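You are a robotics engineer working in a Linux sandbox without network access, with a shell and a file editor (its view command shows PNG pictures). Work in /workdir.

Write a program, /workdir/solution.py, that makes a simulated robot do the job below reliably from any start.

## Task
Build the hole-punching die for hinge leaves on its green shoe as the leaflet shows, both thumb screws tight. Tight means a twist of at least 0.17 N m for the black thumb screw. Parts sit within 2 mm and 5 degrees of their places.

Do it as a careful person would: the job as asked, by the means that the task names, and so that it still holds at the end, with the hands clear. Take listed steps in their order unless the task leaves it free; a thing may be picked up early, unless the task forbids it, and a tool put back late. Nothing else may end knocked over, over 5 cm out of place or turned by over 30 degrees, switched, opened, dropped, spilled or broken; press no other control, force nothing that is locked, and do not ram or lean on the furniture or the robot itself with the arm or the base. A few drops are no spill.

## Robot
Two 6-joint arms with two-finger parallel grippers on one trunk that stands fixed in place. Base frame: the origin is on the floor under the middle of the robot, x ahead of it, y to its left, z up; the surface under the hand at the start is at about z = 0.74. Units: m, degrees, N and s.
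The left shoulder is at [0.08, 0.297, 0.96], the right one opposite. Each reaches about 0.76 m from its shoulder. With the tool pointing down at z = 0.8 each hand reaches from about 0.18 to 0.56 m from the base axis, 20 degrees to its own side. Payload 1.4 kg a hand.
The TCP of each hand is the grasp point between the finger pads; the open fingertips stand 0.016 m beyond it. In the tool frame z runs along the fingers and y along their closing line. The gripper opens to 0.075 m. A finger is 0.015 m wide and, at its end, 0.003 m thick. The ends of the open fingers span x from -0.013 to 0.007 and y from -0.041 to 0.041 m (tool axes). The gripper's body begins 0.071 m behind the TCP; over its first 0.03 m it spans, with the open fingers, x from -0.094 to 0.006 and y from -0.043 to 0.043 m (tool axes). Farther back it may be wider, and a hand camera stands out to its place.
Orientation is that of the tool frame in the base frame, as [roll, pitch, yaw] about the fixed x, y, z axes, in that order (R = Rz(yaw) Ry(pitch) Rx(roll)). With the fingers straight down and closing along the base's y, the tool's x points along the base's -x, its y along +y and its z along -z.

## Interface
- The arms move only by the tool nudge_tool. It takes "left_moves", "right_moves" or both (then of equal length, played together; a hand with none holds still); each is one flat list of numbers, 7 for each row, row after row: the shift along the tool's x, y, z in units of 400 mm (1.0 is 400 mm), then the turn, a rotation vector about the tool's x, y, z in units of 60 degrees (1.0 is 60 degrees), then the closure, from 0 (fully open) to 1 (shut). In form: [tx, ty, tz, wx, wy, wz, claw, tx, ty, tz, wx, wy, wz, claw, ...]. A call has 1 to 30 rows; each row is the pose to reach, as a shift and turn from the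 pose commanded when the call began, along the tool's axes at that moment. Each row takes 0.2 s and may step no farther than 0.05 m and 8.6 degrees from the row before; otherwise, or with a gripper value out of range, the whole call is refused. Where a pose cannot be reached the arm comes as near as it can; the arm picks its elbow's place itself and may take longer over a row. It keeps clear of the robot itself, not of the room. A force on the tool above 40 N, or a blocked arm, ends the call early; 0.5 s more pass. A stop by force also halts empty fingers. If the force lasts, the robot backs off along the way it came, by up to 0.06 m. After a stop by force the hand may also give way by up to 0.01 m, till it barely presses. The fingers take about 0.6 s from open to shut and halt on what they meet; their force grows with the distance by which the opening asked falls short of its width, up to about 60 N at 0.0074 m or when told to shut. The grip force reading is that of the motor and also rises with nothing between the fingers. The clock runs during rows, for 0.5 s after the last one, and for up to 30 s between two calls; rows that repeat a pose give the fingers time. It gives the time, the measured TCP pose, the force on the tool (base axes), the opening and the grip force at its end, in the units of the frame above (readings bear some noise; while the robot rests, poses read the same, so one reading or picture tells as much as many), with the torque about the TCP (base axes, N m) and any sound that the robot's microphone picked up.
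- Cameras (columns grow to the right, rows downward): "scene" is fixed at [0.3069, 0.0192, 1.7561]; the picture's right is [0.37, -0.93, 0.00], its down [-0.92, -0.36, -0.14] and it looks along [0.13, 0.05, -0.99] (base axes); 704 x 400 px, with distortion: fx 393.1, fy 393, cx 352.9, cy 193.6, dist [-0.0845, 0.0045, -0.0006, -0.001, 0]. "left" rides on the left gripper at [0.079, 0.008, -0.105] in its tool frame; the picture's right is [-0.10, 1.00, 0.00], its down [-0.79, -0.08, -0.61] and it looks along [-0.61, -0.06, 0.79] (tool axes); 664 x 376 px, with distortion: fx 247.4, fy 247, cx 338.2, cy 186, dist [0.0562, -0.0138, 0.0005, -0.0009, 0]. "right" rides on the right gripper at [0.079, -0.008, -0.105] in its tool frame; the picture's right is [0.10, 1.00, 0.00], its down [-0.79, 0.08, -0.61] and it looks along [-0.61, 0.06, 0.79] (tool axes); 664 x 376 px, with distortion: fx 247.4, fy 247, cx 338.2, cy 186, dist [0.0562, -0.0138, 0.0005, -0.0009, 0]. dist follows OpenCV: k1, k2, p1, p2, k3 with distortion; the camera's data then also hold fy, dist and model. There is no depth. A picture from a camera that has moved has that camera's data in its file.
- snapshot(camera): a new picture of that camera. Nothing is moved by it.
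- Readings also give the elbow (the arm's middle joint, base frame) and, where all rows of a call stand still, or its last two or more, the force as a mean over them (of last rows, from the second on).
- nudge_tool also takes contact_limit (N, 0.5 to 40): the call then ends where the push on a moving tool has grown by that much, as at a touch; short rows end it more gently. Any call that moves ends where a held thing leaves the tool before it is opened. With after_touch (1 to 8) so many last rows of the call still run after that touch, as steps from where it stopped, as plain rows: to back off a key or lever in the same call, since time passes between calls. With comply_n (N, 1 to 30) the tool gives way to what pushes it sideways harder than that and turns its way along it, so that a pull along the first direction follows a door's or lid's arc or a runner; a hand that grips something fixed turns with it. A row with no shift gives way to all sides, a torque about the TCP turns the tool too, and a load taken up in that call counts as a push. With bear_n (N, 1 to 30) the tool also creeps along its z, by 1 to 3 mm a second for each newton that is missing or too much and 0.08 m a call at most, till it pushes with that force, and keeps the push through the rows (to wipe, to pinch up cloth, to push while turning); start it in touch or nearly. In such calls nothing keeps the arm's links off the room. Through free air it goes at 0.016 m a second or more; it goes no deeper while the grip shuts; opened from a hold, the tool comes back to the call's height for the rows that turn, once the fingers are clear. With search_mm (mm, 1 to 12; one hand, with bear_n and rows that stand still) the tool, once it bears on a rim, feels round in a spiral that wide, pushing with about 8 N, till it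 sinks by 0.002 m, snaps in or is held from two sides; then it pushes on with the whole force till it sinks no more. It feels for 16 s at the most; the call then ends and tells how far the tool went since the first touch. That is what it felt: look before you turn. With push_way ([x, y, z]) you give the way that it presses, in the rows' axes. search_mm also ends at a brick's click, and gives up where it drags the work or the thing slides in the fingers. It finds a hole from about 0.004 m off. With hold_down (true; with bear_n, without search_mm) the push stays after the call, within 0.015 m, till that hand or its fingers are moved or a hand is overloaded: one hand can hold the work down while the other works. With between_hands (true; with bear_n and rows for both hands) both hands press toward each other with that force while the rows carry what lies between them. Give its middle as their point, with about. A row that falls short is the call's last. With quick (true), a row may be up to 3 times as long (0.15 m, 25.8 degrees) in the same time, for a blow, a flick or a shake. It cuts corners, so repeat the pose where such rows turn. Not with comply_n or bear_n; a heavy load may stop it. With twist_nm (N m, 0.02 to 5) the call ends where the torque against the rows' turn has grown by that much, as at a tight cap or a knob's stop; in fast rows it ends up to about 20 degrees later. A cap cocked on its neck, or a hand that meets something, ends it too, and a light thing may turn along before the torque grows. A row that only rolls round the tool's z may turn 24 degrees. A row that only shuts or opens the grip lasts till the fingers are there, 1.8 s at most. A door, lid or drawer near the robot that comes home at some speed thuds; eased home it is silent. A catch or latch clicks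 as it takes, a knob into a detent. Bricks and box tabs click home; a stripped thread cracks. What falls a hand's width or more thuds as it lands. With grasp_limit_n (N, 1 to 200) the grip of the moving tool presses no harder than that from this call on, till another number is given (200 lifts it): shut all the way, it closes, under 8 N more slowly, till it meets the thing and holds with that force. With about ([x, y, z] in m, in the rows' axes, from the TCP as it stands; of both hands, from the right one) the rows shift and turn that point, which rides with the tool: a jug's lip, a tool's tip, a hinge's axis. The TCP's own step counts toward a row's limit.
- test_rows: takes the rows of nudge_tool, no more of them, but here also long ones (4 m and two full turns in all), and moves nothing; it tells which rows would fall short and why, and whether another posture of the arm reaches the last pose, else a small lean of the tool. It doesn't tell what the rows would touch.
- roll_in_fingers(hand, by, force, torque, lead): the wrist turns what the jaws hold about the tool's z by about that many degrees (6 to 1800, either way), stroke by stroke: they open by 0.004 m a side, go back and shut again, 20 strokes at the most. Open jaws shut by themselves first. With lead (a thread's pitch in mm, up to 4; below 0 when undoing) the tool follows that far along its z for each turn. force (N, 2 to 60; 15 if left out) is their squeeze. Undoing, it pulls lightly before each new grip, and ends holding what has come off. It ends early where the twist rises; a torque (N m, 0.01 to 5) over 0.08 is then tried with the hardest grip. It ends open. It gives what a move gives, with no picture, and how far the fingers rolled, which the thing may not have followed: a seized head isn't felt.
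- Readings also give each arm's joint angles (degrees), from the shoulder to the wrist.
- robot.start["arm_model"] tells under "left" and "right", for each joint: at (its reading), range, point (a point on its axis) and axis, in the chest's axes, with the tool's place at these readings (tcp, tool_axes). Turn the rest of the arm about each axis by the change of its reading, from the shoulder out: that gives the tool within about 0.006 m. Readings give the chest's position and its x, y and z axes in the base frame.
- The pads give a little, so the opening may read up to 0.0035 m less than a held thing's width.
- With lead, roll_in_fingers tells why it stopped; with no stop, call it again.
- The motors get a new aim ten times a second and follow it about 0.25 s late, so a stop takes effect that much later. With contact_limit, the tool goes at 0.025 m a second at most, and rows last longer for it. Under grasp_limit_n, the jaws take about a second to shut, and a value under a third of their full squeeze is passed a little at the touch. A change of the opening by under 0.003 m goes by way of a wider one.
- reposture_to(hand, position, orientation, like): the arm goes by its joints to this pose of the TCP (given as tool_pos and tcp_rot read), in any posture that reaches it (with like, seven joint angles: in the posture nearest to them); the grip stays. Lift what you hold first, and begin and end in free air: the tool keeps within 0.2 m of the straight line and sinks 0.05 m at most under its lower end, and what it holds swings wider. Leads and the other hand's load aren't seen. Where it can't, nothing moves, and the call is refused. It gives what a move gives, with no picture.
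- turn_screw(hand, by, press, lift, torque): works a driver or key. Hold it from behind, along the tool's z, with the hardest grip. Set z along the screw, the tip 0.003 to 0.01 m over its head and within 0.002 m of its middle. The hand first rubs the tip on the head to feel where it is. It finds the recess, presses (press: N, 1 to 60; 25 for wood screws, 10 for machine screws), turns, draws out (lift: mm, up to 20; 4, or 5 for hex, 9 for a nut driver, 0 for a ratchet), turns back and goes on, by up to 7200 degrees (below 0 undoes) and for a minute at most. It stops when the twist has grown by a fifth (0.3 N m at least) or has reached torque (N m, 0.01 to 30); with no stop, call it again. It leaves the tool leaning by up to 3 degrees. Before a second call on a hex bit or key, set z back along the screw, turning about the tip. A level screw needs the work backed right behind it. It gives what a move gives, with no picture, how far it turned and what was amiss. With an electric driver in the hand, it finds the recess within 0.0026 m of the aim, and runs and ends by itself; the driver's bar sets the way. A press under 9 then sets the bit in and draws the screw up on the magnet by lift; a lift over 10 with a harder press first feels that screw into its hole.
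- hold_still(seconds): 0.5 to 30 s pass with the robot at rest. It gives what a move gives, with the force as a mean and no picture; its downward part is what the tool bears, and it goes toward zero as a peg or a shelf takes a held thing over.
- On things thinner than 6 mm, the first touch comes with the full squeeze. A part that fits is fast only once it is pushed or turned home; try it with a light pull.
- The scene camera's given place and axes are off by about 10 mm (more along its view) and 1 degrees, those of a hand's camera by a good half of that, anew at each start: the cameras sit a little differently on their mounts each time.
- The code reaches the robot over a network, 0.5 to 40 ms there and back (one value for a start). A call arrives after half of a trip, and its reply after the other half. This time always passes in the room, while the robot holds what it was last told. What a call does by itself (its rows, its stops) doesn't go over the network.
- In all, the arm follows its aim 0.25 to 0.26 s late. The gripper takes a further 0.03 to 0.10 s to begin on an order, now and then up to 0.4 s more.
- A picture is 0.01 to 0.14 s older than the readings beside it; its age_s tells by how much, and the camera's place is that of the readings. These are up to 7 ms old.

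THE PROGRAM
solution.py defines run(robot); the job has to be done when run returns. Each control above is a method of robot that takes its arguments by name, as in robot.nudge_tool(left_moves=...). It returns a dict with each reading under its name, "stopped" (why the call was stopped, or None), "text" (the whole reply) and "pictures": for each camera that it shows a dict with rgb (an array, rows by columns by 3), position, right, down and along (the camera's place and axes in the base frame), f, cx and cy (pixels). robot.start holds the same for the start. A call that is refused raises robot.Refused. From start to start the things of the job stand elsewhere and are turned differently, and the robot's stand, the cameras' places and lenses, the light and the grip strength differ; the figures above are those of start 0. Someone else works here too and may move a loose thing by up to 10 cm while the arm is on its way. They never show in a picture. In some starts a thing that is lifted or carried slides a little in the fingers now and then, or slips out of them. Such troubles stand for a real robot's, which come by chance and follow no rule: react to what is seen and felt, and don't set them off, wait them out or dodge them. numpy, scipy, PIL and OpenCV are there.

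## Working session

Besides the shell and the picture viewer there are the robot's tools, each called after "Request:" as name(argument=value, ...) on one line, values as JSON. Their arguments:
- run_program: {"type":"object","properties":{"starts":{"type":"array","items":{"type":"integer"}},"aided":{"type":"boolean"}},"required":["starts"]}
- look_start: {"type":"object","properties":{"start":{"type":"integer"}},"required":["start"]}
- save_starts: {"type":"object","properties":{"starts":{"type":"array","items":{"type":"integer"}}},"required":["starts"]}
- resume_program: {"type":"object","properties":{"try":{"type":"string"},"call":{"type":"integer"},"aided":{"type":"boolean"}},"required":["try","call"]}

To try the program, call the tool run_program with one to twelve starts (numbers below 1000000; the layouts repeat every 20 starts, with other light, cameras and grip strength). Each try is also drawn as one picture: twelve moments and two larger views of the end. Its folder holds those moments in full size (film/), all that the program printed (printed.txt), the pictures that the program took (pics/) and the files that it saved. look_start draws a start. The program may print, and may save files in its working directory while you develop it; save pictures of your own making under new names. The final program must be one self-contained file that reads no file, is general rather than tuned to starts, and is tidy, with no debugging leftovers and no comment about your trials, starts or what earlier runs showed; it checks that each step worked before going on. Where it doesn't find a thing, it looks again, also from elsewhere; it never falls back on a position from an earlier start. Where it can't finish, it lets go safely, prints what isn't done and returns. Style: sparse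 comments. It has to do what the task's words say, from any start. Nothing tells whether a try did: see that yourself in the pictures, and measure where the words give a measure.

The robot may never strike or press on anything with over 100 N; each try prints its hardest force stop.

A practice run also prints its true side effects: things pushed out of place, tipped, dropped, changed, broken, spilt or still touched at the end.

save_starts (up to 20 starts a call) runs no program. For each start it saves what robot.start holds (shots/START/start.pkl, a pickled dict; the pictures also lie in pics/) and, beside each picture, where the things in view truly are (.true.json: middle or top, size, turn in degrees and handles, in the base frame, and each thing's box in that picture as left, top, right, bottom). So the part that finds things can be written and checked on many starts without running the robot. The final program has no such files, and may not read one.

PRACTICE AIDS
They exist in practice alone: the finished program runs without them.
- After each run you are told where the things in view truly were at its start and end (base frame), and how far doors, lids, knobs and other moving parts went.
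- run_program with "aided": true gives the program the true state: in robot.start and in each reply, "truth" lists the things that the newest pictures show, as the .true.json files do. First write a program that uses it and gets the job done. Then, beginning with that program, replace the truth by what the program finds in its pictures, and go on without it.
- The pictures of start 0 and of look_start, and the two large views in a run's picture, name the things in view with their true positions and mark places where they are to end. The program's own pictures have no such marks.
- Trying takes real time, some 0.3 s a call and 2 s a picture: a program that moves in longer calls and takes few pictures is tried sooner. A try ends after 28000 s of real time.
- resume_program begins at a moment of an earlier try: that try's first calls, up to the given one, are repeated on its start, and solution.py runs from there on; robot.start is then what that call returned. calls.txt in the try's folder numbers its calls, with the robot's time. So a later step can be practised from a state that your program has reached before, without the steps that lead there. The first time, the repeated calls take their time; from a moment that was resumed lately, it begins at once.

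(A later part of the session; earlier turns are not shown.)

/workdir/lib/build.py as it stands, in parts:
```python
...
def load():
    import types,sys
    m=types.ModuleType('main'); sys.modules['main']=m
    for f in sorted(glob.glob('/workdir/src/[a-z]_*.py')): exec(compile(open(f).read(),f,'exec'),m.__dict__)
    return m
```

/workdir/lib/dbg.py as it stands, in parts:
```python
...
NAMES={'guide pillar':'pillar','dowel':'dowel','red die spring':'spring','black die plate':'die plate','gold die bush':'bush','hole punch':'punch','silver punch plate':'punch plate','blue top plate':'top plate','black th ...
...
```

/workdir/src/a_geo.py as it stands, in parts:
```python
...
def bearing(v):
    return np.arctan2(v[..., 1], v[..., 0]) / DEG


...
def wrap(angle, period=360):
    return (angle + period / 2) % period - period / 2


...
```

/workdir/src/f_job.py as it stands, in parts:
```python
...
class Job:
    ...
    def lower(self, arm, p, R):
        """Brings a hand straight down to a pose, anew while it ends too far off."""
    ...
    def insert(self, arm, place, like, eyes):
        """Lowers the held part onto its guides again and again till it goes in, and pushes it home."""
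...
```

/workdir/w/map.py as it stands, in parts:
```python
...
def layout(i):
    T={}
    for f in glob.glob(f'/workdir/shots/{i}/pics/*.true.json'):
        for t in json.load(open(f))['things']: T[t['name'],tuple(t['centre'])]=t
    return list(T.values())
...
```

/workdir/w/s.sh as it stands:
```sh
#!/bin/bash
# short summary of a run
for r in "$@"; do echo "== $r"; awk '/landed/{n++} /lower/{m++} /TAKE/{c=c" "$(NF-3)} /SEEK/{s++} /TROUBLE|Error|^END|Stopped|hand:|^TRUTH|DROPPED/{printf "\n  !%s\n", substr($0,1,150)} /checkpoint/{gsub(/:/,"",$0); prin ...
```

```bash
cd /workdir; cat w/ds.py; cat w/ds6.py; cat w/mock.py; cat w/x8.py; ls runs | tail -30; df -h . | tail -1
```

```text
# sets of views from the logs, as still worlds
import sys; sys.path.insert(0,'/workdir/w')
from map import *
class Still:
    def __init__(s,world,k,opening):
        s.k=k; s.state=None; s.opening=opening; s.name=k['side']; s.e=np.zeros(6); s.world=world
        s.slot=world.add_states(spread_of(.5,.12)); world.arms.append(s)
    def correct(s,c): s.e+=c[s.slot]
    def camera(s,state=None):
        A=np.zeros((6,len(s.world.P))); A[:,s.slot]=np.eye(6); return s.k['p']+s.e[:3],rot(s.e[3:])@s.k['R'],A
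    def tool(s,state=None): return s.k['tool'][0],s.k['tool'][1],None
    def solids(s,state=None,whole=True):
        p,R=s.k['tool']
        return [] if whole else [(solid,p+R[:,1]*sign*s.opening/2,R) for sign in (1,-1) for solid in FINGER_SOLIDS[sign]]
    def wander(s,*a): pass
def sets(run,least=2):
    log=pickle.load(open(f'/workdir/runs/{run}/log.pkl','rb')); shots={}; last={}; out=[]; cur=[]
    for n,k,r in log:
        last={**last,**{a:b for a,b in r.items() if 'grip_width' in a}}
        if 'shot' in r: shots[r['shot']]={**last,**r}
    for n,k,r in log+[('x',{},{})]:
        if n=='note' and 'view' in k: cur.append(k['view'])
        elif cur:
            if len(cur)>=least: out.append([dict(v,opening=shots[v['call']][v['side']+'_grip_width'],truth=shots[v['call']].get('truth') or [],run=run) for v in cur])
            cur=[]
    return out
def still(S,skip=lambda b:False):
    w=World(); views=[]
    for k,p,R in S[-1]['bodies']:
        b=w.add(k,p,R,.3,.2)
        if skip(b): w.bodies.remove(b)
    for k in S:
        v=View(dict(rgb=picture(k['run'],k['call']),f=k['focal'][0],fy=k['focal'][1],cx=k['centre'][0],cy=k['centre'][1],dist=k['dist']),Still(w,k,k['opening'])); v.tag=k['tag']; views.append(v)
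    return w,views
def truths(S):
    L=layout(int(S[0]['run'].split('start')[1])%20); pil=min([t['centre'] for t in L if t['name']=='guide pillar'],key=lambda c:c[1]); sh=np.array([pil[0]-.03,pil[1]-.295,.762])
    _,p,R=[b for b in S[-1]['bodies'] if b[0]=='shoe'][0]
    T={(t['name'],tuple(np.round(t['centre'],2))):t for k in S for t in k['truth']}
    return [(NAMES[t['name']],p+R@(np.array(t['centre'])-sh),t['tilt']) for t in T.values() if t['name'] in NAMES]
if __name__=='__main__':
    for run in sorted(glob.glob('/workdir/runs/029_*')):
        run=os.path.basename(run); A=sets(run); S=A[0]
        w,V=still(S); med=[]
        for v in V:
            sm=cv2.GaussianBlur(v.image.values(),(0,0),.8); g=np.sqrt(sum((cv2.Sobel(sm,-1,*d,scale=1/8)**2).sum(2) for d in ((1,0),(0,1))))
            med.append(np.percentile(g[:int(v.gripper_row)],[25,50]))
        med=np.array(med); side=np.array([v.arm.name=='left' for v in V])
        print(run,[len(s) for s in A if len(s)>2],'L',med[side].mean(0).round(2),med[side].std(0).round(2),'R',med[~side].mean(0).round(2),'rgb',np.median(V[0].rgb.reshape(-1,3),0),len(truths(S)))
# recall and false finds of Search.parts on still sets with all loose parts removed
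import sys; sys.path.insert(0,'/workdir/w')
from ds import *
TR=[]
def mdev(what,*a):
    if what=='print' and a[0]=='  tried': TR.append(a[1:])
M.dev=mdev
def one(a):
    run,i=a; t0=time.time(); A=sets(run); S=A[i]; T=truths(S); TR.clear()
    sh=[b for b in S[-1]['bodies'] if b[0]=='shoe'][0][1]
    seated=lambda m:(abs(m-sh)[:2]<[.012,.08]).all() and m[2]>.755
    w,V=still(S,lambda b:b.kind not in FIXTURES and not seated(b.point(*b.shape.centre)) and (b.shape.round or len(S)==12))
    w.all('rack')[0].p[2]=max(w.all('rack')[0].p[2],.763)
    wanted=[kind for kind, places, *_ in STEPS for _ in places[len(w.all(kind)):]]; n=len(w.bodies)
    if len(V)==12: s=Search(w,V)
    else: s=Search(w,V,np.mean([v.on_plane([[338,110]],TABLE)[0] for v in V],0),(.16,.17))
    s.parts(wanted,SURE); o='%s %3d n%d %3.0fs'%(run[-2:],i,len(V),time.time()-t0)
    T=[t for t in T if not seated(t[1]) and (abs(t[1][:2]-s.middle)<s.half).all() and (len(S)==12 or SHAPES[t[0]].round)]; low=[]
    for b in w.bodies[n:]:
        m=b.point(*b.shape.centre); t=[t for t in T if t[0]==b.kind and norm(t[1]-m)<.01]; val=[x[3] for x in TR if norm(x[1]-m)<1e-6][-1]
        if t: T=[x for x in T if x is not t[0]]; low.append(val); o+=' L%s%.2f'%(b.kind,val) if lean(b.R[:,2])>45 else ''
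        elif not (b.kind=='screw' and lean(b.R[:,2])<8 and val>.5): o+=' +%s%s/%.0f/%.2f'%(b.kind,m.round(2),lean(b.R[:,2]),val)
    for t in T: o+=' -%s%s/%d/%s'%(t[0],t[1][:2].round(2),t[2],max([round(x[3],2) for x in TR if x[0]==t[0] and norm(x[1]-t[1])<.01],default='none'))
    return o+' low%s leads%s'%(np.sort(low)[:2].round(2),np.sort([l[0] for l in s.leads if l[1] in wanted and not any(norm(l[2]-t[1])<.02 for t in T)])[::-1][:4].round(2))
if __name__=='__main__':
    A=[(a.split(':')[0],int(a.split(':')[1])) for a in sys.argv[1:]] or [r[:2] for r in pickle.load(open('/workdir/w/ds1.pkl','rb')) if r[1]==0 or r[1]%3==1 or (r[0][-2:],r[1]) in(('44',45),('57',59),('57',53),('41',38),('57',2),('57',6))]
    with multiprocessing.Pool(2) as P:
        for o in P.imap(one,A): print(o,flush=True)
# kinematic mock of the robot: checks the planner on all layouts
import sys; sys.path.insert(0,'/workdir/w')
from map import *
import dbg
class Rb:
    start=pickle.load(open('/workdir/shots/0/start.pkl','rb'))
    class Refused(Exception): pass
OUT=[]; T=[0]; VERB=[False]
def mdev(what,*a):
    if what=='print' and VERB[0]: print('%4.0f'%T[0],' '.join(map(fmt,a)))
    if what!='print': return
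    if a[0]=='TAKE': OUT.append('%s%s:%.0f'%(a[1].kind[:2]+'P'*('plate' in a[1].kind),'LR'[a[3]],a[5]))
    if a[0]==' PUT cost': OUT.append('>%.0f'%a[1] if a[2] is True else '>stand(%.2f,%.2f)'%tuple(a[2][:2]))
    if a[0]=='TROUBLE': OUT.append('!'+str(a[1]))
    if a[0]=='SWING': OUT.append('swing%s:%d/%.0f'%('LR'[a[1]],a[3],a[2]))
M.dev=mdev
def send(s,commands,force=np.zeros(3),via=None,**o):
    T[0]+=.2*len(commands)+.5
    if joint_room(np.array(commands)).min()<-2: s.adrift=True; raise Trouble('the arm fell short')
    if o.get('check',True):
        rel=Relief(s.world.lying(),cell=2*MM) if len(commands)>8 else None
        if rel is not None:
            pts=np.vstack([HAND_POINTS]); d=max(depth_in(rel,placed(pts,*s.tool(State(q,np.zeros(6),0,np.zeros(3)))[:2]),0) for q in commands[::2])
            if d>0: OUT.append('HIT%.0f'%(d/MM))
    s.command=commands[-1]; s.state=State(commands[-1],s.lag_at(commands[-1],via),s.state.opening,s.weight()); s.twist=.5*(s.claw>.99)
Arm.send=send; Arm.rest=lambda s,q,way=None:q; Arm.give=lambda s,q,f:0*q; Arm.learn_lead=lambda *a:None; Arm.allows=lambda *a:True; Arm.spans=lambda *a:True
def rep(s,q): send(s,[q]); s.adrift=False
Arm.reposture=rep
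def grip(s,opening,force=0):
    s.set_opening(opening); s.state.opening=opening or .012; T[0]+=1.5
Arm.grip=grip
Job.look=lambda *a:1
rng=np.random.default_rng(0)
def sight_load(s,arm,eyes,shift,turn):
    b=arm.held; arm.state.opening=b.shape.width
    if shift==1:
        b.R=rot(np.zeros(3))@b.R
        if not b.shape.round:
            if abs(b.R[1,0])>np.cos(6*DEG): pass
        r=turned(1,rng.normal()*2); b.p=PADS+r@(b.p-PADS)+rng.normal(size=3)*[MM,0,.7*MM]; b.R=r@b.R
Job.sight_load=sight_load
def insert(s,arm,place,like,eyes):
    arm.bear(arm.approach(*carrying(arm.held,*place.entry(),like))); arm.bear(arm.line((*carrying(arm.held,*place.home(),like),.005))); T[0]+=8
Job.insert=insert
def sight_screw(s,arm,screw): screw.p[2]=s.shoe.p[2]+SCREW_HOME
Job.sight_screw=sight_screw; Job.stir=lambda *a:None; Job.review=lambda *a:None; Job.seek=lambda *a:None; Job.has_dropped_in=lambda *a:False
Body.tie=lambda *a:None
oldput=Job.put
def put(s,arm,place):
    b=arm.held; e=oldput(s,arm,place); p,R=place.home(); b.p=p
    b.R=R if b.shape.round or b.R[:,1]@R[:,1]>0 else R@yawed(180); return e
Job.put=put; Job.settle=lambda *a:None
def make(i,seed=0):
    global rng; rng=np.random.default_rng(seed)
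    job=Job(Rb); w=job.world; L=layout(i); w.random=np.random.default_rng(seed)
    pil=min([t['centre'] for t in L if t['name']=='guide pillar'],key=lambda c:c[1]); sh=np.array([pil[0]-.03,pil[1]-.295,.762])
    fs=[f for f in sorted(glob.glob('/workdir/w/worlds/*.pkl')) if int(f.split('start')[1][:-4])%20==i]
    found=[b for f in fs for b in pickle.load(open(f,'rb'))]
    job.shoe=w.add('shoe',sh,EYE,.01,.01); w.add('rack',sh+[-.0195,.282,0],EYE,.01,.01); w.add('tray',sh+[-.01,-.27,-.004],EYE,.01,.01)
    lf=[b for b in found if b[0]=='leaflet']; w.add(*(lf[0] if lf else ('leaflet',sh+[.215,0,-.022],EYE)),.01,.01)
    for t in L:
        k=NAMES[t['name']]; c=np.array(t['centre']); S=SHAPES[k]
        near=[b for b in found if b[0]==k and norm(b[1]+b[2]@S.centre-c)<.012]
        R=yawed(t['yaw']+90) if 'plate' in k else EYE
        if t['tilt']>2:
            if near: R=rot(unit(swing(UP,near[0][2][:,2]))*t['tilt']*DEG)@R
            else:
                rel=Relief(w.bodies[:3],cell=MM); Rs=[rot(np.r_[np.cos(a),np.sin(a),0]*t['tilt']*DEG)@R for a in np.arange(0,360,5)*DEG]
                R=min(Rs,key=lambda R:depth_in(rel,(S.lines[:,:3]-S.centre)@R.T+c,0))
        w.add(k,c-R@S.centre,R,.5,.5)
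    s0=w.all('screw')[0].p; o=[b for b in found if b[0]=='screw' and norm(b[1]-s0)>.02]
    if o: w.add('screw',o[0][1]*[1,1,0]+UP*(TABLE if abs(o[0][1][2]-TABLE)<.003 else o[0][1][2]),EYE,.5,.5)
    else:
        G=corners(np.arange(.25,.6,.01),np.arange(-.4,.4,.01),(TABLE,)); G=G[Relief(w.bodies).height(G,.04)<TABLE+MM]; w.add('screw',G[rng.integers(len(G))],EYE,.5,.5)
    for a in job.arms:
        a.errors[OFFSET]=rng.normal(size=6)*[1,1,1.3,1.8,1.5,1.5]; a.errors[BASE]=rng.normal(size=6)*.003; a.errors[PLAY]=0
        a.reposture(a.joints_for(*mirrored(a,PARK)).q)
    job.survey=lambda:None
    return job
def one(a):
    i,seed=a; t=time.time(); OUT.clear(); T[0]=0; job=make(i,seed)
    try: job.build(); end='OK'
    except Trouble as e: end='FAIL '+str(e)
    except Exception: end=traceback.format_exc()
    o=' '.join(OUT).replace(' >','>')
    return '%2d %s sim%.0f cpu%.0f %s'%(i,end,T[0],time.time()-t,o)
if __name__=='__main__':
    seed=int(os.environ.get('SEED',0)); A=[(int(x),seed) for x in sys.argv[1:]] or [(i,seed) for i in range(20)]
    if len(A)==1: VERB[0]=bool(os.environ.get('V')); print(one(A[0]))
    else:
        with multiprocessing.Pool(2) as P:
            for o in P.imap(one,A): print(o,flush=True)
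import sys; sys.path.insert(0,'/workdir/w')
from sv import *
def fingers(arm):
    cp,cR=arm.camera_in_tool(); X=np.array([[0,0,.016],[0,.0375,.016],[0,-.0375,.016],[0,0,.04]]); C=(X-cp)@cR; return (C[:,:2]/C[:,2:]*247)
ims=[]
for run in sorted(glob.glob('/workdir/runs/029_*')):
    r=os.path.basename(run); job,V=pictures(r); o=r[-2:]
    fs=sorted(glob.glob(run+'/ck_*.pkl'),key=lambda f:int(f.split('_')[-1][:-4]))
    J=[pickle.load(open(f,'rb'))[1] for f in (fs[0],fs[-1])]
    for i,a in enumerate(job.arms):
        a.calibrate_mount(V[a.name]); f0=fingers(a)
        o+=' | %s %s'%(a.name[0],(a.errors[MOUNT]*np.r_[[1e3]*3,[57.3]*3]).round(1))+''.join(' d%s'%(fingers(j.arms[i])-f0)[[0,3]].ravel().round(1) for j in J)
        if r[-2:] in('59','40'):
            v=V[a.name][-1]; v.locate(); im=cv2.resize(np.clip(np.mean([x.rgb for x in V[a.name]],0)*1.5,0,255).astype(np.uint8),None,fx=2,fy=2,interpolation=cv2.INTER_CUBIC)
            p,R,_=a.tool(v.state)
            for sign in (1,-1):
                P=(FINGER_OUTLINE+[0,v.state.opening/MM/2,0])*[1,sign,1]*MM
                for j in range(7):
                    for u in (v.project(segment(P[j],P[j+1],.003)[:,:3]@R.T+p)+.5)*2-.5: cv2.circle(im,(int(u[0]*16),int(u[1]*16)),10,(255,0,255),-1,cv2.LINE_AA,4)
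            ims.append(im[330:,300:1000])
    print(o.replace('  ',' '))
grid(ims,2)
026_start4
026_start5
026_start7
027_start4
027_start5
027_start7
028_start40
028_start41
028_start43
028_start44
028_start46
028_start47
028_start51
028_start52
028_start53
028_start57
028_start58
028_start59
029_start40
029_start41
029_start43
029_start44
029_start46
029_start47
029_start51
029_start52
029_start53
029_start57
029_start58
029_start59
/dev/vda        252G  6.2G   75G   8% /
```

```bash
cd /workdir; cat w/short.py; python - <<'E'
import pickle,glob,re
for f in sorted(glob.glob('runs/029_*/log.pkl')):
    log=pickle.load(open(f,'rb'))
    for n,k,r in log:
        if n=='nudge_tool' and (r.get('stopped') or 'out of reach' in r['text']):
            t=r['text']; s=[l for l in t.split('\n') if 'reach' in l or 'left the' in l or 'stopped' in l.lower()]
            nm='left' if 'left_moves' in k else 'right'
            print(f[5:16],r['t'],nm,len(k[nm+'_moves'])//7,r['stopped'],'|',' '.join(s)[:330],r[nm+'_torque'],r[nm+'_grip_width'])
E
```

```text
import sys,re,glob; sys.path.insert(0,'/workdir/lib')
from dbg import *
def sph(side,q):
    p,R=forward(side,q)[:2]; return spheres(side,q[None],p[None],R[None])
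for run in sys.argv[1:]:
    log=pickle.load(open(f'/workdir/runs/{run}/log.pkl','rb')); c=0; least=(9,)
    for i,(n,k,r) in enumerate(log):
        if n!='nudge_tool': continue
        Q=[np.delete(r[s+'_joint angles'],2) for s in ('left','right')]
        a,b=sph(1,Q[0]),sph(-1,Q[1]); D=norm(a[0][:,None]-b[0],axis=-1)-ARM_RADII[:,None]-ARM_RADII
        if 'out of reach' in r['text']:
            c+=1
            if c>3: continue
            print(run,i,r['t'],'gap %.3f'%D.min(),np.unravel_index(D.argmin(),D.shape),re.search(r'\w+ hand out of reach.*',r['text'])[0][60:200], Q[0],Q[1])
        else: least=min(least,(D.min().round(3),i,np.unravel_index(D.argmin(),D.shape)))
    print('   least ok gap',run,least)
029_start41 1134.9 right 8 None | right hand out of reach, approached as far as the arm can: row 4 (row 4: the arm would meet the other arm; short by 0.008 m and 0.0 degrees) [0.02, 0.01, -0.05] 0.0199
029_start41 1137.3 right 3 None | right hand out of reach, approached as far as the arm can: row 1 (row 1: the arm would meet the other arm; short by 0.019 m and 1.0 degrees) [0.04, -0.02, -0.01] 0.0199
029_start41 1140.0 right 3 None | right hand out of reach, approached as far as the arm can: row 1 (row 1: the arm would meet the other arm; short by 0.021 m and 1.0 degrees) [0.05, 0.01, 0.02] 0.0199
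029_start41 1142.5 right 3 None | right hand out of reach, approached as far as the arm can: row 1 (row 1: the arm would meet the other arm; short by 0.021 m and 1.0 degrees) [0.04, -0.02, -0.01] 0.0199
029_start41 1145.1 right 3 None | right hand out of reach, approached as far as the arm can: row 1 (row 1: the arm would meet the other arm; short by 0.019 m and 1.0 degrees) [0.07, -0.01, -0.01] 0.0199
029_start41 1147.8 right 3 None | right hand out of reach, approached as far as the arm can: row 1 (row 1: the arm would meet the other arm; short by 0.02 m and 1.0 degrees) [0.03, -0.04, -0.02] 0.0199
029_start41 1150.4 right 3 None | right hand out of reach, approached as far as the arm can: row 1 (row 1: the arm would meet the other arm; short by 0.02 m and 1.0 degrees) [0.02, -0.04, 0.02] 0.0199
029_start41 1153.0 right 2 None | right hand out of reach, approached as far as the arm can: row 1 (row 1: the arm would meet the other arm; short by 0.026 m and 1.0 degrees) [0.06, -0.04, 0.01] 0.0199
029_start43 2279.6 right 26 stopped in row 24 (right hand): the held thing left the tool; the commanded pose is now the measured one | stopped in row 24 (right hand): the held thing left the tool; the commanded pose is now the measured one [-0.02, 0.01, -0.06] 0.0001
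029_start43 2310.3 right 26 stopped in row 21 (right hand): the held thing left the tool; the commanded pose is now the measured one | stopped in row 21 (right hand): the held thing left the tool; the commanded pose is now the measured one [-0.02, 0.03, -0.05] 0.0001
029_start44 772.9 left 14 None | left hand out of reach, approached as far as the arm can: row 10 (row 10: the arm would meet the other arm; short by 0.003 m and 1.0 degrees) [0.0, 0.09, -0.03] 0.0216
029_start44 1089.1 left 7 stopped in row 7 (left hand): the held thing left the tool; the commanded pose is now the measured one | stopped in row 7 (left hand): the held thing left the tool; the commanded pose is now the measured one [0.05, 0.02, -0.02] 0.0
029_start47 725.4 right 15 None | right hand out of reach, approached as far as the arm can: row 12 (row 12: the arm would meet the robot's body; short by 0.003 m and 1.0 degrees) [0.01, 0.03, 0.05] 0.0277
029_start47 1706.8 left 26 stopped in row 17 (left hand): the held thing left the tool; the commanded pose is now the measured one | stopped in row 17 (left hand): the held thing left the tool; the commanded pose is now the measured one [0.01, 0.04, -0.02] 0.0
029_start51 1445.3 right 26 stopped in row 21 (right hand): the held thing left the tool; the commanded pose is now the measured one | stopped in row 21 (right hand): the held thing left the tool; the commanded pose is now the measured one [-0.05, 0.03, -0.04] 0.0004
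029_start51 1732.0 right 26 stopped in row 12 (right hand): the held thing left the tool; the commanded pose is now the measured one | stopped in row 12 (right hand): the held thing left the tool; the commanded pose is now the measured one [-0.06, 0.06, -0.01] 0.0
029_start53 350.0 right 14 None | right hand out of reach, approached as far as the arm can: row 4 (row 4: the arm would meet the other arm; short by 0.018 m and 2.0 degrees) [-0.03, -0.08, -0.03] 0.0125
029_start53 350.8 right 2 None | right hand out of reach, approached as far as the arm can: row 1 (row 1: the arm would meet the other arm; short by 0.03 m and 2.0 degrees) [0.02, -0.03, -0.05] 0.0125
029_start53 351.6 right 2 None | right hand out of reach, approached as far as the arm can: row 1 (row 1: the arm would meet the other arm; short by 0.029 m and 2.0 degrees) [-0.03, -0.02, -0.01] 0.0125
029_start53 352.4 right 2 None | right hand out of reach, approached as far as the arm can: row 1 (row 1: the arm would meet the other arm; short by 0.028 m and 2.0 degrees) [-0.04, -0.05, 0.01] 0.0125
029_start53 353.2 right 2 None | right hand out of reach, approached as far as the arm can: row 1 (row 1: the arm would meet the other arm; short by 0.029 m and 2.0 degrees) [-0.04, -0.01, -0.04] 0.0125
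029_start53 353.9 right 2 None | right hand out of reach, approached as far as the arm can: row 1 (row 1: the arm would meet the other arm; short by 0.029 m and 2.0 degrees) [-0.04, -0.03, -0.04] 0.0125
029_start53 354.7 right 2 None | right hand out of reach, approached as far as the arm can: row 1 (row 1: the arm would meet the other arm; short by 0.029 m and 2.0 degrees) [-0.03, -0.02, -0.02] 0.0125
029_start53 355.5 right 2 None | right hand out of reach, approached as far as the arm can: row 1 (row 1: the arm would meet the other arm; short by 0.028 m and 2.0 degrees) [0.02, -0.01, 0.0] 0.0125
029_start53 356.3 right 2 None | right hand out of reach, approached as far as the arm can: row 1 (row 1: the arm would meet the other arm; short by 0.03 m and 2.0 degrees) [-0.03, -0.03, -0.05] 0.0125
029_start53 357.1 right 2 None | right hand out of reach, approached as far as the arm can: row 1 (row 1: the arm would meet the other arm; short by 0.029 m and 2.0 degrees) [0.0, -0.06, -0.02] 0.0125
029_start57 662.6 left 5 None | left hand out of reach, approached as far as the arm can: row 3 (row 3: the arm would meet the other arm; short by 0.003 m and 0.0 degrees) [0.03, 0.08, -0.02] 0.0124
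029_start58 911.0 left 13 None | left hand out of reach, approached as far as the arm can: row 2 (row 2: the arm would meet the other arm; short by 0.003 m and 0.0 degrees) [0.06, 0.04, 0.06] 0.0108
029_start58 913.1 left 10 None | left hand out of reach, approached as far as the arm can: row 3 (row 3: the arm would meet the other arm; short by 0.005 m and 2.0 degrees) [-0.01, 0.03, -0.05] 0.0108
029_start58 919.9 left 9 None | left hand out of reach, approached as far as the arm can: row 4 (row 4: the arm would meet the other arm; short by 0.005 m and 4.0 degrees) [-0.04, -0.01, -0.04] 0.0108
029_start58 1098.4 left 14 None | left hand out of reach, approached as far as the arm can: row 11 (row 11: the arm would meet the robot's body; short by 0.004 m and 1.0 degrees) [0.01, 0.05, -0.03] 0.0387
029_start58 1624.4 left 26 stopped in row 14 (left hand): the held thing left the tool; the commanded pose is now the measured one | stopped in row 14 (left hand): the held thing left the tool; the commanded pose is now the measured one [-0.03, -0.02, -0.04] 0.0
029_start59 1441.2 right 7 stopped in row 7 (right hand): the held thing left the tool; the commanded pose is now the measured one | stopped in row 7 (right hand): the held thing left the tool; the commanded pose is now the measured one [0.02, 0.0, -0.02] 0.0
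```

```bash
cd /workdir; w/s.sh 029_start53 029_start59 | cut -c1-260
```

```text
== 029_start53
survey[L0 G0 S1] dowel[L2 G2 0.71] dowel[L3 G1 0.94] dieP[L4 G1 3.29] bush[L4 G1 2.79] 
  ! 350 TROUBLE the arm fell short
  ! 351 TROUBLE the arm fell short
  ! 352 TROUBLE the arm fell short
  ! 352 TROUBLE the arm fell short
  ! 353 TROUBLE the arm fell short
  ! 354 TROUBLE the arm fell short
  ! 355 TROUBLE the arm fell short
  ! 356 TROUBLE the arm fell short
  ! 356 TROUBLE the arm fell short
  ! 357 TROUBLE the arm fell short
  !Stopped: the arm fell short. Not done: the bush at 26 mm, the bush at -26 mm, the pillar at 72 mm, the pillar at -72 mm, the spring at 72 mm, the spri
  !TRUTH pi(30,283,3) do(0,0,0,t2) sp(-106,33,-22) pi(30,223,3) do(0,0,0) sp(108,48,-22) diP(-1,0,0) bu(205,150,-23) pu(60,247,-46,t17) bu(-1,0,0) pu(-17
  !END t=388 cpu=87 real=764 mem=195
== 029_start59
survey[L0 G0 S15] 
  ! 430 TROUBLE the dowel does not go in
  ! 529 TROUBLE the dowel does not go in
  ! 677 TROUBLE the dowel does not go in
dowel[L53 G4 0.70 1.38] dowel[L15 G3 0.85] dieP[L4 G1 7.82] bush[L6 G2 2.66] bush[L7 G3 4.28] 
  !1441 TROUBLE stopped in row 7 (right hand): the held thing left the tool; the commanded pose is now the measured one
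  !1441 TROUBLE the top plate is not where it should be
bush[L6 G10 12.76 14.88 4.31 S34] pillar[L6 G2 0.43] pillar[L3 G2 0.79] spring[L1 G2 0.46] spring[L1 G4 0.79] 
  !2126 TROUBLE a pose is out of reach
punchP[L18 G2 5.26 5.70] punch[L2 G2 3.40] punch[L1 G2 3.33] 
  !2367 TROUBLE it cannot be reached
punch[L1 G2 4.65 S2] topP[L1 G2 2.59] screw[L1 G1 1.78] screw[L1 G2 1.90] 
  !Stopped: CAP
  !TRUTH pi(-1,0,0) do(0,0,0) sp(-1,0,0) pi(-1,0,0) do(0,0,0) sp(-1,0,0) diP(-1,0,0) bu(-1,0,0) bu(0,0,0) bu(0,0,0) puP(-1,1,0) toP(-2,1,-1) sc(-1,1,4) s
  !END t=2605 cpu=449 real=3418 mem=330
```

```bash
cd /workdir; for s in 43 47 51 58 40 46 52; do echo == $s; grep -E 'SWING|stroke|TROUBLE stop|checkpoint tight' runs/029_start$s/out.txt | awk '/stroke/{gsub(/[\[\]]/," "); printf "%s/%s ", $5,$6; next} /SWING/{printf "\n%s :: ",$0; next} /TROUBLE/{printf "SLIP"}'; echo; done
```

```text
== 43

1798 SWING 1 7.57 12 15.00 :: 56.1/0.07 56.1/0.07 55.7/0.10 55.4/0.07 55.0/0.05 54.3/0.02 53.8/0.04 53.2/0.04 53.0/0.05 52.8/0.06 52.4/0.09 51.9/0.05 51.6/0.47 51.4/0.52 
2054 SWING 1 7.33 12 7.50 :: 56.6/0.03 56.2/0.06 56.0/0.07 55.3/0.05 54.9/0.11 54.4/0.06 54.1/0.06 53.6/0.08 53.1/0.10 52.6/0.07 52.4/0.06 51.7/0.03 SLIP
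2282 SWING 1 8.22 12 7.50 :: SLIP
2313 SWING 1 9.50 12 22.50 :: 50.8/0.41 50.7/0.34 
== 47

1470 SWING 0 7.32 12 7.50 :: 55.9/-0.03 55.7/0.00 55.3/0.01 55.0/-0.01 54.4/-0.05 54.2/-0.01 53.7/-0.03 53.3/0.00 52.7/0.01 52.2/-0.01 51.8/0.03 51.5/0.00 50.9/0.34 SLIP
1709 SWING 0 8.26 12 7.50 :: 50.7/0.18 51.2/0.23 50.8/0.35 50.8/0.56 
1787 SWING 1 7.49 12 15.00 :: 55.7/0.05 55.3/0.01 54.9/0.03 54.5/0.06 54.2/0.06 53.9/0.04 53.4/0.05 52.8/0.02 52.4/0.01 51.9/0.00 51.6/0.05 51.3/0.02 51.0/0.35 50.9/0.33 
== 51

1218 SWING 1 7.21 12 0.00 :: 55.6/0.07 55.7/0.04 55.4/0.05 54.9/0.10 54.8/0.05 54.4/0.07 54.0/0.09 53.6/0.03 53.1/0.10 52.8/0.09 52.4/0.06 51.8/0.06 SLIP
1448 SWING 1 8.22 12 0.00 :: 50.6/0.31 50.7/0.33 
1495 SWING 1 7.20 12 0.00 :: 55.9/-0.01 55.9/0.01 55.6/0.01 55.3/0.04 54.8/0.04 54.5/0.00 54.0/0.02 53.8/0.02 53.4/0.02 53.1/-0.01 52.5/0.04 52.2/0.03 51.7/0.20 SLIP
1734 SWING 1 8.12 12 7.50 :: 51.6/0.25 51.5/0.21 51.5/0.25 51.4/0.53 51.3/0.57 
== 58

1139 SWING 1 7.22 12 0.00 :: 54.7/-0.03 54.3/0.00 54.0/-0.02 53.5/0.01 53.3/-0.01 52.8/0.00 52.5/-0.02 52.1/-0.01 51.8/-0.06 51.4/0.03 51.0/-0.04 50.7/0.01 50.2/0.36 50.0/0.36 
1385 SWING 0 7.22 12 0.00 :: 55.3/0.00 55.2/0.03 55.0/0.03 54.8/0.01 54.3/0.00 53.6/0.01 53.2/0.00 52.9/-0.01 52.3/0.07 51.7/0.04 51.4/0.03 50.9/0.03 50.5/0.32 SLIP
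1627 SWING 0 8.24 12 0.00 :: 49.8/0.38 50.5/0.32 
== 40

1402 SWING 0 7.53 12 15.00 :: 55.7/0.05 55.2/0.06 54.8/0.03 54.3/0.08 53.9/0.06 53.6/0.07 53.3/0.09 52.8/0.03 52.4/0.06 51.8/0.05 51.5/0.02 51.0/0.07 50.8/0.38 51.1/0.36 
1650 SWING 1 8.08 12 30.00 :: 55.5/0.07 55.1/0.07 54.6/0.00 54.3/0.07 53.8/0.05 53.4/0.04 53.0/0.04 52.6/0.07 52.0/0.07 51.6/0.13 51.2/0.04 50.8/0.11 50.4/0.58 50.4/0.53 
== 46

 853 SWING 1 7.17 12 0.00 :: 55.5/0.09 55.2/0.06 55.1/0.06 54.9/0.03 54.4/0.07 54.0/0.03 53.3/0.03 53.0/0.03 52.6/0.04 52.1/0.04 51.8/0.04 51.9/0.02 51.3/0.38 51.2/0.42 
1102 SWING 1 7.25 12 0.00 :: 55.5/0.04 55.3/0.06 55.0/0.05 54.6/0.04 54.2/0.01 54.0/0.06 53.6/0.06 53.1/0.06 52.9/0.05 52.5/0.04 52.0/0.04 51.6/0.04 51.4/0.39 51.2/0.39 
== 52

 933 SWING 1 7.24 12 0.00 :: 55.8/0.06 55.5/0.05 55.2/0.08 55.0/0.07 54.5/0.05 54.3/0.04 54.0/0.05 53.7/0.06 53.4/0.03 53.0/0.05 52.7/0.05 52.1/0.04 51.6/0.29 51.3/0.27 51.3/0.05 51.1/0.67 51.2/0.66 
1231 SWING 1 7.21 12 0.00 :: 56.1/0.04 56.1/0.04 55.8/0.05 55.6/0.00 55.0/0.00 54.6/0.02 53.9/0.02 53.8/0.05 53.6/0.00 53.1/0.05 52.7/0.06 52.2/0.01 51.8/0.43 51.3/0.43 
```

```bash
cd /workdir; grep -h TRUTH runs/029_start{40,43,46,47,51,52,58,59}/out.txt runs/028_*/out.txt | grep -v '[0-9][0-9],' | sed 's/bu([^)]*) //g; s/do([^)]*) //g'; python - <<'E'
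import pickle
log=pickle.load(open('runs/029_start43/log.pkl','rb'))
for t in [r for n,k,r in log if r.get('truth')][-1]['truth']: print({k:v for k,v in t.items() if k not in('box',)})
E
```

```text
TRUTH pi(-1,0,0,t2) sp(1,0,0) pi(1,0,0) sp(-1,0,0) diP(-1,0,0) puP(0,1,0) toP(0,1,-1) sc(-1,1,-1) sc(1,1,-1)
TRUTH pi(1,0,0,t2) sp(1,0,0) pi(-1,0,0,t2) sp(-1,0,0) diP(0,-1,0) puP(0,1,0) toP(0,1,-1) sc(1,0,-1) sc(-2,1,-1)
TRUTH pi(1,0,0,t2) sp(-1,0,0) pi(-1,0,0,t2) sp(1,0,0) diP(0,-1,0) puP(0,0,0) toP(0,0,-1) sc(1,0,-1) sc(-1,0,-1)
TRUTH pi(1,0,0,t2) sp(1,0,0) pi(-1,0,0,t2) sp(-1,0,0) diP(-1,0,0) puP(0,0,0) toP(0,0,-1) sc(-1,0,-1) sc(1,0,-1)
TRUTH pi(-1,0,0,t2) sp(1,-1,0) pi(1,0,0,t2) sp(-1,0,0) diP(-1,-1,0) puP(0,-1,0) toP(0,-1,-1) sc(1,-1,-1) sc(-1,-1,-1)
TRUTH pi(-1,1,0,t2) sp(0,1,0) pi(1,1,0) sp(-1,1,0) diP(0,1,0) puP(0,1,0) toP(-1,1,-1) sc(1,1,-1) sc(-1,1,-1)
{'name': 'guide pillar', 'centre': [0.506, -0.053, 0.791], 'size': [0.012, 0.012, 0.092], 'yaw': -125.0, 'tilt': 2, 'foot_top_z': [0.745, 0.838]}
{'name': 'dowel', 'centre': [0.505, -0.171, 0.763], 'size': [0.008, 0.008, 0.036], 'yaw': -107.0, 'tilt': 1, 'foot_top_z': [0.745, 0.781]}
{'name': 'red die spring', 'centre': [0.506, -0.053, 0.785], 'size': [0.023, 0.023, 0.046], 'yaw': -89.0, 'tilt': 0, 'foot_top_z': [0.762, 0.808]}
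{'name': 'guide pillar', 'centre': [0.504, -0.197, 0.791], 'size': [0.012, 0.012, 0.092], 'yaw': 169.0, 'tilt': 2, 'foot_top_z': [0.745, 0.838]}
{'name': 'dowel', 'centre': [0.505, -0.079, 0.763], 'size': [0.008, 0.008, 0.036], 'yaw': -96.0, 'tilt': 1, 'foot_top_z': [0.745, 0.781]}
{'name': 'red die spring', 'centre': [0.504, -0.197, 0.785], 'size': [0.023, 0.023, 0.046], 'yaw': -102.0, 'tilt': 0, 'foot_top_z': [0.762, 0.808]}
{'name': 'black die plate', 'centre': [0.505, -0.126, 0.767], 'size': [0.114, 0.04, 0.01], 'yaw': 90.0, 'tilt': 0, 'foot_top_z': [0.762, 0.772]}
{'name': 'gold die bush', 'centre': [0.505, -0.151, 0.771], 'size': [0.014, 0.014, 0.019], 'yaw': 95.0, 'tilt': 0, 'foot_top_z': [0.762, 0.781]}
{'name': 'gold die bush', 'centre': [0.504, -0.1, 0.771], 'size': [0.014, 0.014, 0.019], 'yaw': 44.0, 'tilt': 0, 'foot_top_z': [0.762, 0.781]}
{'name': 'gold die bush', 'centre': [0.505, -0.126, 0.771], 'size': [0.014, 0.014, 0.019], 'yaw': -18.0, 'tilt': 0, 'foot_top_z': [0.762, 0.781]}
{'name': 'silver punch plate', 'centre': [0.505, -0.124, 0.813], 'size': [0.174, 0.042, 0.01], 'yaw': 88.0, 'tilt': 0, 'foot_top_z': [0.808, 0.818]}
{'name': 'blue top plate', 'centre': [0.505, -0.124, 0.825], 'size': [0.174, 0.042, 0.015], 'yaw': 88.0, 'tilt': 0, 'foot_top_z': [0.818, 0.833]}
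{'name': 'black thumb screw', 'centre': [0.506, -0.079, 0.832], 'size': [0.025, 0.025, 0.039], 'yaw': -78.0, 'tilt': 0, 'foot_top_z': [0.813, 0.852]}
{'name': 'black thumb screw', 'centre': [0.503, -0.17, 0.832], 'size': [0.025, 0.025, 0.039], 'yaw': -86.0, 'tilt': 0, 'foot_top_z': [0.813, 0.852]}
```

```bash
cd /workdir; cat w/ck.py; cat > w/y1.py <<'E'
import sys; sys.path.insert(0,'/workdir/w')
from map import *
for s in (40,43,46,47,51,52,58):
    run=f'029_start{s}'; log=pickle.load(open(f'/workdir/runs/{run}/log.pkl','rb'))
    V=[k['view'] for n,k,r in log if n=='note' and 'view' in k]
    L=layout(s%20); T=[r for n,k,r in log if r.get('truth')][-1]['truth']
    g=lambda n:[np.array(t['centre']) for t in T if NAMES.get(t['name'])==n]
    sh=np.mean(g('dowel')+g('bush')+g('pillar')+g('spring'),0)
    B=V[-1]['bodies']; _,sp,sR=[b for b in B if b[0]=='shoe'][0]
    o='%d'%s
    for k,p,R in B:
        if k in('top plate','screw','punch plate'): o+=' %s%s'%(k[:2],((p+R@SHAPES[k].centre-sp)@sR/MM)[:2].round(1))+('%.1f'%wrap(bearing(R[:,0])-bearing(sR[:,0]),180) if k!='screw' else '')
    o+=' | '+' '.join('%s%s%s'%(NAMES[t['name']][:2],((np.array(t['centre'])-sh)/MM)[:2].round(1),t['yaw'] if 'plate' in t['name'] else '') for t in T if NAMES.get(t['name']) in('top plate','screw'))
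    print(o)
E
python w/y1.py
```

```text
import sys; sys.path.insert(0,'/workdir/lib')
from dbg import *
def load_ck(run,n):
    n,job=pickle.load(open(f'/workdir/runs/{run}/ck_{n}.pkl','rb'))
    for b in job.world.bodies: b.shape=SHAPES[b.kind]
    job.grasps={kind: (Grasps.of_round if SHAPES[kind].round else Grasps.of_plate)(SHAPES[kind]) for kind, *_ in STEPS}
    return job
40 pu[0.3 0.8]-1.4 to[0.1 0.7]-1.5 sc[ 2.  46.9] sc[ -0.6 -45.5] | to[0.1 1. ]-92.0 sc[ -0.9 -45. ] sc[ 1.1 47. ]
43 pu[-0.   0.8]-1.7 to[-0.1  0.7]-1.8 sc[ 1.7 47.1] sc[ -1.  -45.1] | to[0.1 1.2]88.0 sc[ 1.1 46.2] sc[ -1.9 -44.8]
46 pu[0.2 1.1]0.3 to[-0.1 -0. ]-1.9 sc[ -0.5 -47.2] sc[ 2.  45.4] | to[0. 0.]-92.0 sc[ 1. 46.] sc[ -1. -46.]
47 pu[-0. -0.]-1.8 to[0.1 0.2]-1.8 sc[ 1.7 47.4] sc[ -0.1 -46.1] | to[ 0.4 -5.8]-92.0 sc[ -0.6 -51.8] sc[ 1.4 40.2]
51 pu[-0.  -0.3]-1.0 to[-0.3 -0.5]-1.8 sc[ -1.  -47.2] sc[ 1.9 45.1] | to[ 0.2 -5.8]88.0 sc[ 1.2 40.2] sc[ -0.8 -51.8]
52 pu[ 0.8 -0.7]-2.1 to[ 0.2 -1. ]-1.9 sc[ 2.3 45.7] sc[ -0.5 -47.4] | to[ 0.4 -0.4]-92.0 sc[ -1.6 -46.4] sc[ 1.4 45.6]
58 pu[0.3 0.5]-1.0 to[-0.8  1. ]-1.5 sc[ -0.7 -45.6] sc[ 1.1 46.1] | to[-0.8  0. ]-91.0 sc[ 1.2 46. ] sc[ -0.8 -46. ]
```

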